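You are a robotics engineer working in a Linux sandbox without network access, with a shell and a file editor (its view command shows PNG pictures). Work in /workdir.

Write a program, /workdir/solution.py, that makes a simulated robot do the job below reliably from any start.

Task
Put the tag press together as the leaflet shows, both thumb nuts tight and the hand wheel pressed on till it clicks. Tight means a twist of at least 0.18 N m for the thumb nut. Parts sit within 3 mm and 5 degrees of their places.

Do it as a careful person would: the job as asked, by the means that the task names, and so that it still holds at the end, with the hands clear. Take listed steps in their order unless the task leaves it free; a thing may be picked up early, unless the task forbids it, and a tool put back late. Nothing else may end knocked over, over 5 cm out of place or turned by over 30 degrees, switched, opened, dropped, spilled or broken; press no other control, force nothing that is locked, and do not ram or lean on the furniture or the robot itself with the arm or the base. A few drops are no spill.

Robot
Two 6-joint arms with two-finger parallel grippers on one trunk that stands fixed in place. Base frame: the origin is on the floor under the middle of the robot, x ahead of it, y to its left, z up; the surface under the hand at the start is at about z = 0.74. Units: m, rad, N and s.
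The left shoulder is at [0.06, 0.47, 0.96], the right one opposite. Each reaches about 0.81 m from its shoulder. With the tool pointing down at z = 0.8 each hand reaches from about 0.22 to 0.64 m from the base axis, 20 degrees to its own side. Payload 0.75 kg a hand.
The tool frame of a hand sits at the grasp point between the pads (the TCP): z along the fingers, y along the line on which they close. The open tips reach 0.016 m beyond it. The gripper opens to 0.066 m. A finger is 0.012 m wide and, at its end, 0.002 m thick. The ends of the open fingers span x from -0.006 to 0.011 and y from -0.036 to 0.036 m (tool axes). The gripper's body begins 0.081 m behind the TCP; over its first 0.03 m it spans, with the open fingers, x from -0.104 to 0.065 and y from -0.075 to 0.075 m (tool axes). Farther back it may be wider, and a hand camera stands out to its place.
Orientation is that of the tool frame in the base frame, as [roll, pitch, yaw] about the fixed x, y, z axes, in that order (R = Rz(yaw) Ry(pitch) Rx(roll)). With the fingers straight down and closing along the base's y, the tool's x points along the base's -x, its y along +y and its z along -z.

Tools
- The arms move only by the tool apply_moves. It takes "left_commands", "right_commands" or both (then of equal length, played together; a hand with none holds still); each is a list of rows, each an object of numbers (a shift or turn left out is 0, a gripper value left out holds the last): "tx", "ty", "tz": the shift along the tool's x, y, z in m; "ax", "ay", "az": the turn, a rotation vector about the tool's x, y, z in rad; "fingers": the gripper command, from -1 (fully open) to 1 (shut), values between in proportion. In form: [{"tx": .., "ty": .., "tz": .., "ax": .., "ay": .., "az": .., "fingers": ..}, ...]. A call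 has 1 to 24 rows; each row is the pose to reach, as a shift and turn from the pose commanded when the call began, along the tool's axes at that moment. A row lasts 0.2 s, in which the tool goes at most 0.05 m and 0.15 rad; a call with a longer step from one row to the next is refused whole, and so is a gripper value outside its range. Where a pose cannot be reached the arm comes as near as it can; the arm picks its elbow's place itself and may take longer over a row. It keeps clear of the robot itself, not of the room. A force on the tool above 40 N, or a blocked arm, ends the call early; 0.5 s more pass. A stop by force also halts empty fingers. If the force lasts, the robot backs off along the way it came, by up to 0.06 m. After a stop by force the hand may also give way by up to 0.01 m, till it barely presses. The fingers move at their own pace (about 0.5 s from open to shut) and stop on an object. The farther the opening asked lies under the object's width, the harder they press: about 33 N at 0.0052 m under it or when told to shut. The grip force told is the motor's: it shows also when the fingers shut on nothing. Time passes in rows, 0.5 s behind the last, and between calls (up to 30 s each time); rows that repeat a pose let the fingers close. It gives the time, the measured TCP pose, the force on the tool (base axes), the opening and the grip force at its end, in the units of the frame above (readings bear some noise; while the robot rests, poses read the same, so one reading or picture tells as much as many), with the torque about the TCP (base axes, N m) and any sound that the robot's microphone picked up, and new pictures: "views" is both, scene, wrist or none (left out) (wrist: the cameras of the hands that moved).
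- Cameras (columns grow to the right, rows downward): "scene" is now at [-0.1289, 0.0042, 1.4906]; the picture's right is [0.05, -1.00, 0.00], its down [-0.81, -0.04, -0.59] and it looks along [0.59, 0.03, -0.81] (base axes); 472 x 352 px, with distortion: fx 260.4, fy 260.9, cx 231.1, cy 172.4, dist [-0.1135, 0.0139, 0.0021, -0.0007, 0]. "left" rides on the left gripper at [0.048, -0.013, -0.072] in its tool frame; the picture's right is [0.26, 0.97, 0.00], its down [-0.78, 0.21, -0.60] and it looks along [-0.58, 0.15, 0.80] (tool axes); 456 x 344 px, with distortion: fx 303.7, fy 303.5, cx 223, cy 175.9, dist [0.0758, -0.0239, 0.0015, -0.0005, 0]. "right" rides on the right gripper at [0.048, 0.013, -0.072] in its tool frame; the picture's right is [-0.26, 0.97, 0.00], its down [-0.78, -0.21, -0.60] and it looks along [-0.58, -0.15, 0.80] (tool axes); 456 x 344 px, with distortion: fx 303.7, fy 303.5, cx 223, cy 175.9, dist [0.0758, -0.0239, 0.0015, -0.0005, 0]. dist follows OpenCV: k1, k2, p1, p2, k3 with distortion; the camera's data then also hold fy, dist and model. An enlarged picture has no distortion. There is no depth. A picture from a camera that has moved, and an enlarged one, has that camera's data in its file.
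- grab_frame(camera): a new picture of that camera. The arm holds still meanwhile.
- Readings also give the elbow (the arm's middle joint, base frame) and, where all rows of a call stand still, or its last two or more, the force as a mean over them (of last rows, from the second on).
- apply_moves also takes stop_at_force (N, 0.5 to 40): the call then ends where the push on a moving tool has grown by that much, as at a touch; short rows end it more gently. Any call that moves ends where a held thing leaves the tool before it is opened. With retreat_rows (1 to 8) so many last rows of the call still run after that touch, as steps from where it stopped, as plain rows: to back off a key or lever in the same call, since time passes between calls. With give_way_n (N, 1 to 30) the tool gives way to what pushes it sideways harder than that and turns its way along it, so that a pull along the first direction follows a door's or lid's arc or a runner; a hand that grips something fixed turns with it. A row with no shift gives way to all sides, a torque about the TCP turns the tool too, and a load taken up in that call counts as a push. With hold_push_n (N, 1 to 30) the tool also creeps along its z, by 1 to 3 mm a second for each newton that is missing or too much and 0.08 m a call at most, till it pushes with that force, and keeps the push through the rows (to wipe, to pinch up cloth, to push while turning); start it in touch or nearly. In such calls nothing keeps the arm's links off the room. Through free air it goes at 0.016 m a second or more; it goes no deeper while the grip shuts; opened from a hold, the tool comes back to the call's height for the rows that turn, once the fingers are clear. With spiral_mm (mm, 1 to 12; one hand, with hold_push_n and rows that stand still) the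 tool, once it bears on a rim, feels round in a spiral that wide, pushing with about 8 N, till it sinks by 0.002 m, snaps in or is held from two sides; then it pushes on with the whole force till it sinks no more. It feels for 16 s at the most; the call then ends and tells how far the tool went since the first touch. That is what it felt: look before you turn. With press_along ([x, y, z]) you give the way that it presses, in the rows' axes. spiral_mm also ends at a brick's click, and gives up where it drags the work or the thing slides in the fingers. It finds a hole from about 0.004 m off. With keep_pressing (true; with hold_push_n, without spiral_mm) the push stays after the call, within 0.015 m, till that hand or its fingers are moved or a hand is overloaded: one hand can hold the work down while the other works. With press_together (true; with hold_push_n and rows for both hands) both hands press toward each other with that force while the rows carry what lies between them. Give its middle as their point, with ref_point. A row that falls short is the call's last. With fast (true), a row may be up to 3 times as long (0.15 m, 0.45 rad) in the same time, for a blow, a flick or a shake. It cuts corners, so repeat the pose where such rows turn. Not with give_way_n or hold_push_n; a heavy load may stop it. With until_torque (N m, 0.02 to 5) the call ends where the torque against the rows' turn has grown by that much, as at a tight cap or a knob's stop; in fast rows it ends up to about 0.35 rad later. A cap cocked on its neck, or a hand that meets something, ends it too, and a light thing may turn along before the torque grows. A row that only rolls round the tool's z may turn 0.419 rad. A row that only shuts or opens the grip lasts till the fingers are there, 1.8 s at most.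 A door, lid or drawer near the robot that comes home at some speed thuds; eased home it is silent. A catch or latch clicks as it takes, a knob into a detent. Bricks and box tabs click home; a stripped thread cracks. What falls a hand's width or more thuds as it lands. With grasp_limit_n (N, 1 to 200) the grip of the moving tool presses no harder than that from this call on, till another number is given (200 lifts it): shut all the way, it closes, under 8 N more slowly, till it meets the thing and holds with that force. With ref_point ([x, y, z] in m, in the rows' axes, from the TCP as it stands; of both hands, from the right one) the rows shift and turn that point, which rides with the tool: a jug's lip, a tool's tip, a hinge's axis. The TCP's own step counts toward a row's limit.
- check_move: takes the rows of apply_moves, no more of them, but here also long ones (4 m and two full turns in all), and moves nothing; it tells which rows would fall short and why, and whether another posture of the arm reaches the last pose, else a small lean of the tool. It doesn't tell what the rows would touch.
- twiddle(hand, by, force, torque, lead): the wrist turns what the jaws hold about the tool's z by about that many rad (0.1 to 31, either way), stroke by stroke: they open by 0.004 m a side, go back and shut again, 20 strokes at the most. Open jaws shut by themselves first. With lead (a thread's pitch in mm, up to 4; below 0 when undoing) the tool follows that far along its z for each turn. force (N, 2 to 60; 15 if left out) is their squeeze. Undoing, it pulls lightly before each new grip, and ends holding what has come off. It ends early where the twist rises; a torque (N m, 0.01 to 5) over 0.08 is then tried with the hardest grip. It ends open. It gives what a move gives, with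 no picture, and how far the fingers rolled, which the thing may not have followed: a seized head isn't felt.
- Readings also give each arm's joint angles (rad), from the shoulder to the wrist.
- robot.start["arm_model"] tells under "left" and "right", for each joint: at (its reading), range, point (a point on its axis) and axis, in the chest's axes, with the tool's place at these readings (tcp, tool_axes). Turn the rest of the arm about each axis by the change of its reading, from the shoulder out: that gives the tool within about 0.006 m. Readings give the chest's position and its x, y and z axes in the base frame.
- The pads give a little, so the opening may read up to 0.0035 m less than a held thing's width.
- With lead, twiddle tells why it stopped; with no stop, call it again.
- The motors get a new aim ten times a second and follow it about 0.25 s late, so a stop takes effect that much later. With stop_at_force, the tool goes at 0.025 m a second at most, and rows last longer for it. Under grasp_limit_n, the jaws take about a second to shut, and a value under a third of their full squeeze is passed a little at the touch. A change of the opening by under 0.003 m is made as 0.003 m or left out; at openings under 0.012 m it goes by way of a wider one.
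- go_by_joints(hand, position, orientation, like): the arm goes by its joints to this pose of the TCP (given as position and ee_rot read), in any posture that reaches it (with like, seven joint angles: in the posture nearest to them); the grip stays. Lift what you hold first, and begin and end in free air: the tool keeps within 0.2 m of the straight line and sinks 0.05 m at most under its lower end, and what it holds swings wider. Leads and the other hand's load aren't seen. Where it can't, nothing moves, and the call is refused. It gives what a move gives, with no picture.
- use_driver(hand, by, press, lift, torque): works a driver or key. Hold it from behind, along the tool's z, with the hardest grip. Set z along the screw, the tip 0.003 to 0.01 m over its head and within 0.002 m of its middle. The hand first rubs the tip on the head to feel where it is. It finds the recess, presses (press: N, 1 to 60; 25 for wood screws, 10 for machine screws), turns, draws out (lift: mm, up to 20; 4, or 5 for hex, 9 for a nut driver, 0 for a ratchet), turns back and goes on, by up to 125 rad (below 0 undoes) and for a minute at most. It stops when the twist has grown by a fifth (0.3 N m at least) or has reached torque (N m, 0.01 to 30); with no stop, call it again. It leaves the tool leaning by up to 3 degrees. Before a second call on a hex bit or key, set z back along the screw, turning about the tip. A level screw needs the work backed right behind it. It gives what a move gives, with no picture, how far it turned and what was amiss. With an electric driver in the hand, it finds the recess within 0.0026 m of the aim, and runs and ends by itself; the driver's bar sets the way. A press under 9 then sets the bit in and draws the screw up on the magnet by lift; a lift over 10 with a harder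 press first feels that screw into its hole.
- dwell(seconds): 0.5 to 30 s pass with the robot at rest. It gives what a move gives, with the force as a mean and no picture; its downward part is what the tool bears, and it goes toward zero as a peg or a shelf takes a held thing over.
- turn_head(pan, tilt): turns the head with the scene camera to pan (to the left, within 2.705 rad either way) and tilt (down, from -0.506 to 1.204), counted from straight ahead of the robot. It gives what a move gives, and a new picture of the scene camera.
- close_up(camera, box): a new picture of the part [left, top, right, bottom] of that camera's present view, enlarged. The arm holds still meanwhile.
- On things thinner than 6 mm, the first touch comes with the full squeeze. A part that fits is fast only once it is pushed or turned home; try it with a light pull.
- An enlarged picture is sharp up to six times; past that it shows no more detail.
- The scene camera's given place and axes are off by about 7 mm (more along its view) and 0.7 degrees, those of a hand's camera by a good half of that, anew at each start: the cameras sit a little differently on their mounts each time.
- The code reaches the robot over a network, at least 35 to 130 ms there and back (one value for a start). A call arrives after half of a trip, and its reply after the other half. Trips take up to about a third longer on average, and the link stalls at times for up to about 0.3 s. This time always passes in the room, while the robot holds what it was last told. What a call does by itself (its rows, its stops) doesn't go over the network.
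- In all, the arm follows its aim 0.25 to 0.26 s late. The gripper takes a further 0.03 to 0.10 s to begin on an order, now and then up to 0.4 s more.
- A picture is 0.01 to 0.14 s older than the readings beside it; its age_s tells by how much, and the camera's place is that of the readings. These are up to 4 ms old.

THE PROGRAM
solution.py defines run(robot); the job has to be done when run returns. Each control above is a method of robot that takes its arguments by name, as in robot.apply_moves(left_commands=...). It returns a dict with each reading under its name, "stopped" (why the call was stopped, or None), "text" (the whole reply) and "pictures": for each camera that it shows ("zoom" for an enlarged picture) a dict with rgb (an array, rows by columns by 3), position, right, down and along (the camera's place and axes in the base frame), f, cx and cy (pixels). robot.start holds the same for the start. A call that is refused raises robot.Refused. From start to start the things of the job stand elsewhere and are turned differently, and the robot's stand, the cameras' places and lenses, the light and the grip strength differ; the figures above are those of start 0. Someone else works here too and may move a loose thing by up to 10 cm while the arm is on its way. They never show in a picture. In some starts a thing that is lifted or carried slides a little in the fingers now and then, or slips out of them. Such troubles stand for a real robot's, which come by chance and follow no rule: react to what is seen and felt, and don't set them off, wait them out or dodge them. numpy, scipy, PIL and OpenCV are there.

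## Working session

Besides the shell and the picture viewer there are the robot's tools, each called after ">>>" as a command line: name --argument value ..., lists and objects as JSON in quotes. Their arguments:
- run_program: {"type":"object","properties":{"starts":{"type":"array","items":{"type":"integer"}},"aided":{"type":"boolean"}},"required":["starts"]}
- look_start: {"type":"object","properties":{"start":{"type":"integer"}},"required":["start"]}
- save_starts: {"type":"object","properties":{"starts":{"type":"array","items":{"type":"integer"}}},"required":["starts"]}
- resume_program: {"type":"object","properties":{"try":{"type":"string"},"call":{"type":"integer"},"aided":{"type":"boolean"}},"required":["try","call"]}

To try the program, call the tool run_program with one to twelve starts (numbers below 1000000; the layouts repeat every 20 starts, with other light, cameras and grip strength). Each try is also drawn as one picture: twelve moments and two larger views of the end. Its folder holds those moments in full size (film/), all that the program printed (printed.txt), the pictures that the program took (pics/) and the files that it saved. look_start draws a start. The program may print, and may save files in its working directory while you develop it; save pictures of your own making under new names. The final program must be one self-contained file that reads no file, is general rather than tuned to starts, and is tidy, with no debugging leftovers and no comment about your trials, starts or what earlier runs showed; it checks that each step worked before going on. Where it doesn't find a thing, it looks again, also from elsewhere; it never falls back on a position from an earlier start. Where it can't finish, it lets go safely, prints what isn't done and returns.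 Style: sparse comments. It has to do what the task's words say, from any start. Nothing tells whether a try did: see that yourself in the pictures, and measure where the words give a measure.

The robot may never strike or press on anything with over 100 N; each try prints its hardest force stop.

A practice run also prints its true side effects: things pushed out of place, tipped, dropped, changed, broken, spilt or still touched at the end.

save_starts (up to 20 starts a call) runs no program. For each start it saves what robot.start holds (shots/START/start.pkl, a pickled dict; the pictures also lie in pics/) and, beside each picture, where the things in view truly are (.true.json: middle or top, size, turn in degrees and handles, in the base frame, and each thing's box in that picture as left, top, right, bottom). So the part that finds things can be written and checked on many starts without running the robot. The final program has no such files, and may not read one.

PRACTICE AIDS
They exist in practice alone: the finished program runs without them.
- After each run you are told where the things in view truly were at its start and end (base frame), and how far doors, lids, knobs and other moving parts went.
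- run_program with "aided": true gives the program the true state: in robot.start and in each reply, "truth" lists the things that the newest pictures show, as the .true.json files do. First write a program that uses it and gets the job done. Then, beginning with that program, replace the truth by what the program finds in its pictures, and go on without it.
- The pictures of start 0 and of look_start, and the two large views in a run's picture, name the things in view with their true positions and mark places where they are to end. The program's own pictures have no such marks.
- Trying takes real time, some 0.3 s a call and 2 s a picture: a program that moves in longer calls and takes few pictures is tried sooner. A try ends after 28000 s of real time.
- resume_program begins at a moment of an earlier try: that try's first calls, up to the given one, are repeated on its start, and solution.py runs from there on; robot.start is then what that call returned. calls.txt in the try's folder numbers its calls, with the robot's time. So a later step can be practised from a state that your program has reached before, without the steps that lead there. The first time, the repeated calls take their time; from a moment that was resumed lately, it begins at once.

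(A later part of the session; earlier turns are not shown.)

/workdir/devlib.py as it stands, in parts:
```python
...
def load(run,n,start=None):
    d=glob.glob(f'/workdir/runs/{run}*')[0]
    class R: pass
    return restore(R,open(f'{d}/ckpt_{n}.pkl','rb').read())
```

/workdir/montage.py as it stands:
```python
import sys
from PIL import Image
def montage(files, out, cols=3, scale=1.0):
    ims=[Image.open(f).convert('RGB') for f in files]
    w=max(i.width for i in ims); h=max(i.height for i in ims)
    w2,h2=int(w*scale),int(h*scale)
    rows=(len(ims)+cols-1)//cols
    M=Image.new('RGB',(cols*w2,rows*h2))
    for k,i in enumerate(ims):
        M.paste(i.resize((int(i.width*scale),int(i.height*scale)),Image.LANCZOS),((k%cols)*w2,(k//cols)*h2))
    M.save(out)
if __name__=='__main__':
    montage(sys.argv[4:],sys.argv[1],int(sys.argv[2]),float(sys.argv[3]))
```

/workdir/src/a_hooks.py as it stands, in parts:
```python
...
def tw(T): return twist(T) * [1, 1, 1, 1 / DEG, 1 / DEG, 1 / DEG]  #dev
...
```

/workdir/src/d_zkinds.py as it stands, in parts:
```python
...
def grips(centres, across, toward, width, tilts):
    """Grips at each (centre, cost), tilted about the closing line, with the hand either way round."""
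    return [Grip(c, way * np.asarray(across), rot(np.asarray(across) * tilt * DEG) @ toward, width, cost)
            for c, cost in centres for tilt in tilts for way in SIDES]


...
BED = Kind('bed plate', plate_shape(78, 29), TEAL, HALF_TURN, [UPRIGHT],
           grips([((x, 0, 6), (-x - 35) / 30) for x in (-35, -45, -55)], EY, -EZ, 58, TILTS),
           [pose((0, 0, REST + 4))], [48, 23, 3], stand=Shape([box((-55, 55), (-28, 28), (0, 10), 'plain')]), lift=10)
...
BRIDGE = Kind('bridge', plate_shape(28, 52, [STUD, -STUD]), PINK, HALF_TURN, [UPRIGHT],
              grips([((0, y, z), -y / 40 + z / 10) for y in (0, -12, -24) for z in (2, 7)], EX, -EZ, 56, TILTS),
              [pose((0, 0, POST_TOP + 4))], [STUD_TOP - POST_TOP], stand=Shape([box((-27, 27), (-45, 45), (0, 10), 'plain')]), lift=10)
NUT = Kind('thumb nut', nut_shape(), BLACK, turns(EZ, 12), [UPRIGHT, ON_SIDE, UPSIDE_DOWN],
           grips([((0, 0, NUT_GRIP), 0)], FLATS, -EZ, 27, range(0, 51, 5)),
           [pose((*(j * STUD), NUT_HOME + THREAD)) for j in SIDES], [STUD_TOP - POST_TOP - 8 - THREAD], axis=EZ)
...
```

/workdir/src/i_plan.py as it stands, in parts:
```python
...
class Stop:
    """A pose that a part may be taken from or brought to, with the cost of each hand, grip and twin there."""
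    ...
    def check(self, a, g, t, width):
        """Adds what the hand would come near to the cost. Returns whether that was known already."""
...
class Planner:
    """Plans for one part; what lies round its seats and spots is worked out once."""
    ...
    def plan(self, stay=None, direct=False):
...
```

```bash
cd /workdir && grep CHECKPOINT runs/026_start0/notes.txt | awk '{printf "%s:%s/%s/%s ", $2,$4,$6,$7}'; echo; grep CHECKPOINT runs/026_start3/notes.txt | awk '{printf "%s:%s/%s/%s ", $2,$4,$6,$7}'; python3 montage.py tmp/a.png 2 1.0 runs/026_start3/s{022,066,105,106}_*.jpg; grep -E "s10[0-6]_" runs/026_start3/notes.txt
```

```text
9:9.40/9.74/01:15:07 58:106.60/15.98/01:17:19 95:168.40/19.85/01:18:58 130:227.20/24.24/01:20:21 165:289.50/29.33/01:22:00 197:341.40/32.95/01:23:32 291:537.30/48.69/01:31:01 318:598.00/57.57/01:32:19 350:651.20/62.89/01:33:47 364:675.90/67.75/01:34:17 381:705.20/73.14/01:34:52 398:734.80/78.58/01:35:27 415:764.10/83.59/01:36:03 432:793.20/88.51/01:36:36 461:840.00/91.73/01:37:57 494:897.30/96.56/01:39:32 698:1366.90/105.32/02:00:44 707:1378.30/108.74/02:00:58 713:1384.40/112.11/02:01:08 719:1390.60/115.52/02:01:17 725:1396.90/118.74/02:01:26 731:1403.00/122.09/02:01:35 737:1409.30/125.43/02:01:45 743:1415.50/128.71/02:01:55 749:1421.60/132.03/02:02:04 749:1421.60/132.89/02:02:05 
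9:9.80/17.93/01:15:15 57:118.10/24.10/01:17:31 94:175.90/27.59/01:19:03 144:274.30/34.27/01:21:21 183:340.60/38.64/01:23:02 221:397.80/42.33/01:24:35 243:443.90/50.83/01:25:35 285:523.20/57.53/01:27:47 319:585.60/61.16/01:29:21 332:598.40/93.73/01:30:16 342:632.80/124.86/01:31:17 352:667.70/155.71/01:32:18 362:702.10/187.83/01:33:19 372:738.00/219.34/01:34:21 382:773.20/252.10/01:35:23 392:809.50/282.45/01:36:22 392:809.50/282.46/01:36:22   [s100_sight] 0.65 337 [-1.6  0.2 -0.1  0.1  0.6  0.1]
  [s101_hold] 0.57 0.60 137 [ 0.3  0.1 -0.1 -0.2  0.2  0.1]
  [s102_sight] 0.64 269 [-0.2 -0.2  0.  -0.4  0.1  0.3]
  [s103_hold] 0.67 0.66 135 [ 0.2 -0.  -0.4  0.1  0.  -0. ]
  [s104_sight] 0.51 375 [ 0.4  0.2 -0.1  0.2 -0.3 -0.1]
  [s105_sight] 0.57 414 [-0.1  0.1  0.   0.   0.   0.2]
  [s106_inspect] 0.74 158 [ 3.4  0.1 -1.5  0.5  0.2 -0.3]
```

View /workdir/tmp/a.png

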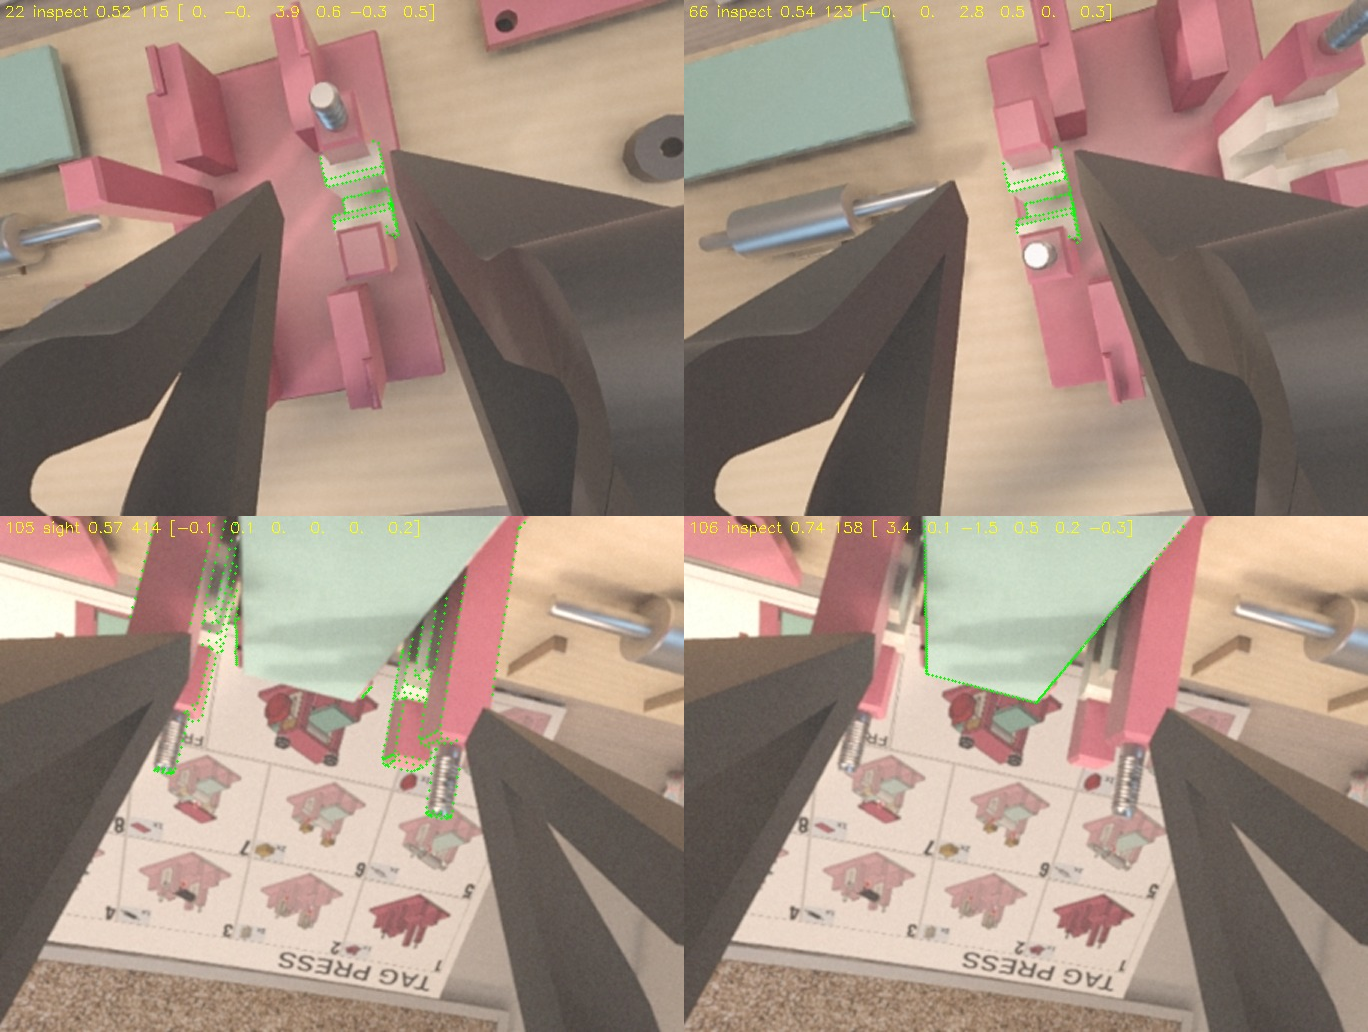

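```bash
cd /workdir && sed -n '/SWEEP/,/NUT True/p' runs/026_start0/notes.txt | grep -E "stroke|_nut" | cut -c1-170 | head -40; cat runs/026_start0/calls.txt | sed -n '520,545p' | tr '\n' ';'
```

```text
  [s159_nut] 0.63 192 [-0.6 -0.2  0.4  0.  -0.  -0.6] [ 1.6 -1.9 -0.7  0.  -0.  -0.3]
  [s160_nut] 0.61 192 [-0.4 -0.3  0.2  0.   0.   0.2] [ 0.3 -0.5  0.   0.2  0.3 -0.2]
stroke 123.56 120.00 [-0.44 -0.33  0.08 -0.07 -0.25 -0.16] [-12.02   6.81   5.15] [-0.05 -0.16  0.15] 26.70 927.10
  [s161_nut] 0.62 191 [ 0.1  0.  -0.1  0.   0.  -0.2] [-4.   0.1 -1.1  0.1 -0.3 -0.3]
  [s162_nut] 0.62 192 [ 0.1  0.3  0.1  0.  -0.  -0.6] [-1.2 -1.2  0.1 -0.  -0.  -0.9]
stroke 123.21 120.00 [-0.95 -0.27  0.29 -0.14 -0.48 -0.04] [-11.33   6.73   5.27] [-0.07 -0.32  0.15] 25.80 947.50
  [s163_nut] 0.62 190 [-0.4 -0.  -0.2  0.   0.  -0.7] [-4.1 -0.7 -0.6 -0.3 -0.4 -0.6]
  [s164_nut] 0.62 192 [-0.1 -0.1  0.1  0.   0.  -0.1] [-1.3  0.2 -0.8 -0.1 -0.1 -0.2]
stroke 122.72 120.00 [-1.11  0.1   0.45  0.68 -0.34  0.16] [-19.8   14.37   2.63] [ 0.04 -0.23  0.14] 26.10 968.60
  [s165_nut] 0.62 186 [-0.1 -0.3 -0.   0.   0.   0.2] [-5.9  3.3 -1.4  0.1  0.3 -0.1]
  [s166_nut] 0.62 193 [ 0.1 -0.2  0.2  0.   0.   0.2] [-0.1 -0.   1.2 -0.  -0.1  0.2]
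stroke 122.46 120.00 [-0.36  0.17 -0.23  0.09 -0.38 -0.01] [-14.87  10.49   4.52] [-0.19 -0.15  0.18] 26.70 988.30
  [s167_nut] 0.65 189 [ 0.1  0.3 -0.2  0.   0.   1.2] [-5.6  0.5 -0.5  0.9 -0.5  0.5]
  [s168_nut] 0.64 192 [-0.1 -0.1 -0.1  0.   0.   0.1] [-0.6 -1.4 -0.7  0.5 -0.  -0.2]
stroke 121.77 120.00 [-0.55  0.24 -0.02 -0.05 -0.54 -0.2 ] [-12.64   8.1    5.6 ] [ 0.15 -0.12  0.15] 25.80 1009.90
  [s169_nut] 0.65 190 [-0.1 -0.2 -0.1  0.   0.  -0.6] [-4.1 -0.7 -2.3 -0.  -0.5 -0.7]
  [s170_nut] 0.61 192 [ 0.1  0.1  0.2  0.   0.  -0.7] [-0.3 -0.6  0.3 -0.4 -0.1 -0.7]
stroke 121.52 120.00 [-0.5   0.15 -0.31  0.07 -0.31 -0.21] [-11.59   8.07   5.51] [-0.09 -0.37  0.15] 26.40 1031.10
  [s171_nut] 0.64 189 [ 0.2 -0.1 -0.1 -0.   0.   1.3] [-3.8  0.4 -1.3  0.8 -0.2  1. ]
  [s172_nut] 0.65 192 [-0.5 -0.1  0.2  0.   0.  -0. ] [ 0.3 -0.4  0.6 -0.1  0.1 -0.1]
stroke 121.14 120.00 [-0.1   0.5  -0.51  0.09 -0.36 -0.19] [-12.15   8.24   4.94] [-0.12 -0.1   0.19] 26.70 1052.40
  [s173_nut] 0.63 193 [ 0.   0.3 -0.4  0.   0.  -0.2] [-2.  -0.1 -0.5 -0.  -0.4  0. ]
  [s174_nut] 0.63 192 [ 0.5 -0.1  0.2  0.  -0.   0.1] [-0.1 -1.8 -1.5  0.3  0.1 -0.2]
stroke 120.50 120.00 [-0.85 -0.28  0.27  0.08 -0.48 -0.14] [-12.14   8.26   5.97] [-0.09 -0.35  0.14] 25.80 1072.70
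  [s175_nut] 0.65 191 [-0.2 -0.1  0.   0.   0.  -0.9] [-3.6  1.3 -1.4 -0.4 -0.2 -0.6]
  [s176_nut] 0.64 187 [ 0.5 -0.1  1.3  0.  -0.  -0.2] [ 3.   1.1  2.1 -0.6  0.2 -0.1]
  [s177_nut] 0.55 192 [-1.3 -0.3 -1.1 -0.   0.  -1.8] [-2.  -0.7 -1.1 -0.9 -0.3 -1.5]
stroke 120.31 120.00 [ 0.36  0.64 -0.97  0.06 -0.26 -0.33] [-14.95  11.21   4.23] [0.17 0.02 0.11] 26.40 1102.40
  [s178_nut] 0.63 190 [ 0.5  0.2 -0.1  0.   0.  -0.5] [-5.1  1.2 -1.8 -0.5 -0.2 -0.7]
  [s179_nut] 0.64 188 [ 0.1 -0.3  0.   0.   0.   0.9] [ 1.1 -0.1  3.2  0.8  0.1  0.7]
  [s180_nut] 0.65 194 [ 0.   0.2 -0.   0.   0.   1. ] [-0.9 -0.9 -0.9  0.9 -0.1  0.5]
stroke 119.81 120.00 [-0.49  0.75 -0.43  0.11 -0.8   0.06] [-13.99   9.19   6.66] [ 0.13 -0.18  0.14] 26.70 1127.70
  [s181_nut] 0.63 188 [ 0.1 -0.2 -0.1  0.  -0.  -1.1] [-6.9 -0.3 -4.7 -0.  -0.7 -1.2]
  [s182_nut] 0.62 189 [ 0.1 -0.  -0.1  0.   0.  -1. ] [ 1.9  1.7  1.2 -1.1  0.1 -0.6]
  [s183_nut] 0.64 187 [ 0.   0.  -0.1  0.   0.  -0.6] [ 2.4  0.2  1.2 -0.6  0.1 -0.1]
stroke 119.12 120.00 [-0.77  0.38 -0.19  0.02 -0.62 -0.52] [-11.98   8.1    8.  ] [-0.14  0.03  0.16] 25.80 1159.80
  [s184_nut] 0.65 188 [ 0.1  0.1  0.1  0.  -0.  -0.4] [-8.  -0.1 -4.5  0.1 -1.  -0.4]
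  [s185_nut] 0.63 193 [-0.  -0.2  0.1  0.   0.   0.8] [-1.2 -1.8 -1.6  1.   0.   0.2]
stroke 118.94 120.00 [-0.65  0.17 -0.41  0.35 -0.75 -0.15] [-14.91   9.84   6.04] [ 0.13 -0.23  0.14] 26.40 1183.00
  [s186_nut] 0.64 190 [-0.   0.1 -0.1 -0.   0.  -0.8] [-4.2  0.7 -5.3 -0.1 -0.2 -0.6]
520 954.6 s apply_moves;521 956.0 s apply_moves;522 956.1 s grab_frame;523 957.7 s apply_moves;524 963.0 s apply_moves;525 968.6 s apply_moves;526 970.0 s apply_moves;527 973.8 s apply_moves;528 974.0 s grab_frame;529 975.3 s apply_moves;530 976.9 s apply_moves;531 977.0 s grab_frame;532 978.5 s apply_moves;533 983.8 s apply_moves;534 988.3 s apply_moves;535 989.8 s apply_moves;536 993.8 s apply_moves;537 993.9 s grab_frame;538 995.4 s apply_moves;539 997.0 s apply_moves;540 997.1 s grab_frame;541 998.6 s apply_moves;542 1003.9 s apply_moves;543 1009.9 s apply_moves;544 1011.3 s apply_moves;545 1015.2 s apply_moves;
```

```bash
cd /workdir && cat > t4.py <<'E'
from devlib import *
import time
def diag(job,part):
    pl=Planner(job,part)
    t=time.time(); m=pl.plan(); print(part.kind.name,tw(part.T),'->',m and (m.arm.name,m.cost,m.hops),time.time()-t)
    st=Stop(job,part,part.T,'start')
    for name,s in [('start',st)]+[('goal',g) for g in Planner(job,part).goals]:
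        for a in range(2):
            pre=np.isfinite(s.cost[a]).any(1).sum()
            for g in range(len(part.kind.grips)):
                while np.isfinite(s.cost[a,g].min()) and not s.check(a,g,s.cost[a,g].argmin(),part.kind.grips[g].width): pass
            c=s.cost[a].min(1); print(' ',name,job.arms[a].name,'reach',pre,'free',np.isfinite(c).sum(),'best',c.min().round(2), np.nonzero(np.isfinite(c))[0][:30])
job=load('026_start0',698)
for p in job.parts:
    if p.seat is None and p.kind is NUT: diag(job,p)
job=load('026_start3',319)
for p in job.parts:
    if p.seat is None and p.kind is BED: diag(job,p)
job=load('026_start0',350)
for p in job.parts:
    if p.seat is None and p.kind is BRIDGE: diag(job,p)
E
python3 t4.py
```

```text
thumb nut [-149.35   69.13    1.66    0.43   -0.76   -2.76] -> None 1.1152119636535645
  start left reach 21 free 0 best inf []
  start right reach 5 free 0 best inf []
  goal left reach 22 free 22 best 0.0 [ 0  1  2  3  4  5  6  7  8  9 10 11 12 13 14 15 16 17 18 19 20 21]
  goal right reach 4 free 4 best 2.35 [18 19 20 21]
bed plate [  3.43   0.1   55.46   0.29  -0.74 179.7 ] -> None 1.6090812683105469
  start left reach 0 free 0 best inf []
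  start right reach 129 free 0 best inf []
  goal left reach 3 free 3 best 5.42 [103 105 107]
  goal right reach 137 free 64 best 1.62 [ 0  1  2  3  4  5  6  7  8  9 10 11 12 13 14 15 50 51 52 53 54 55 56 57 58 59 60 61 62 63]
bridge [  88.16 -160.12   13.65   -0.1    -0.04   -0.08] -> ('right', np.float64(10.423622241702649), 1) 0.2920229434967041
  start left reach 0 free 0 best inf []
  start right reach 3 free 3 best 3.44 [290 291 292]
  goal left reach 300 free 300 best 0.03 [ 0  1  2  3  4  5  6  7  8  9 10 11 12 13 14 15 16 17 18 19 20 21 22 23 24 25 26 27 28 29]
  goal right reach 64 free 64 best 2.1 [  0   1   2   3   4   5  44  45  46  47  48  49  50  51  52  53  54  55  94  95  96  97  98  99 100 101 142 143 144 145]
```

```bash
cd /workdir && ls && wc -l src/*.py
```

```text
__pycache__
a1.py
a10.py
a19.py
a19b.py
a19c.py
a19d.py
a19e.py
a2.py
a20.py
a3.py
a4.py
a5.py
a6.py
a7.py
a8.py
a9.py
ba0.py
brief.sh
build.sh
dev0.py
devlib.py
ed.py
exp
m1.py
m2.py
m3.py
m4.py
measure.py
montage.py
pics
resume.sh
runs
shots
show.sh
show_truth.py
solution.py
src
start0
t1.py
t2.py
t3.py
t4.py
t_plan.py
t_plan2.py
t_survey.py
t_sweep.py
tmp
  208 src/a_geom.py
   54 src/a_hooks.py
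   95 src/b_view.py
  104 src/c_fit.py
  116 src/d_shapes.py
   99 src/d_zkinds.py
   61 src/e_kin.py
  228 src/f_arm.py
  152 src/g_scene.py
  206 src/h_bench.py
  161 src/i_plan.py
  151 src/j_steps.py
  282 src/k_job.py
 1917 total
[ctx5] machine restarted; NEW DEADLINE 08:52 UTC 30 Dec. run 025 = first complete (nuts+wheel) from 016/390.
```

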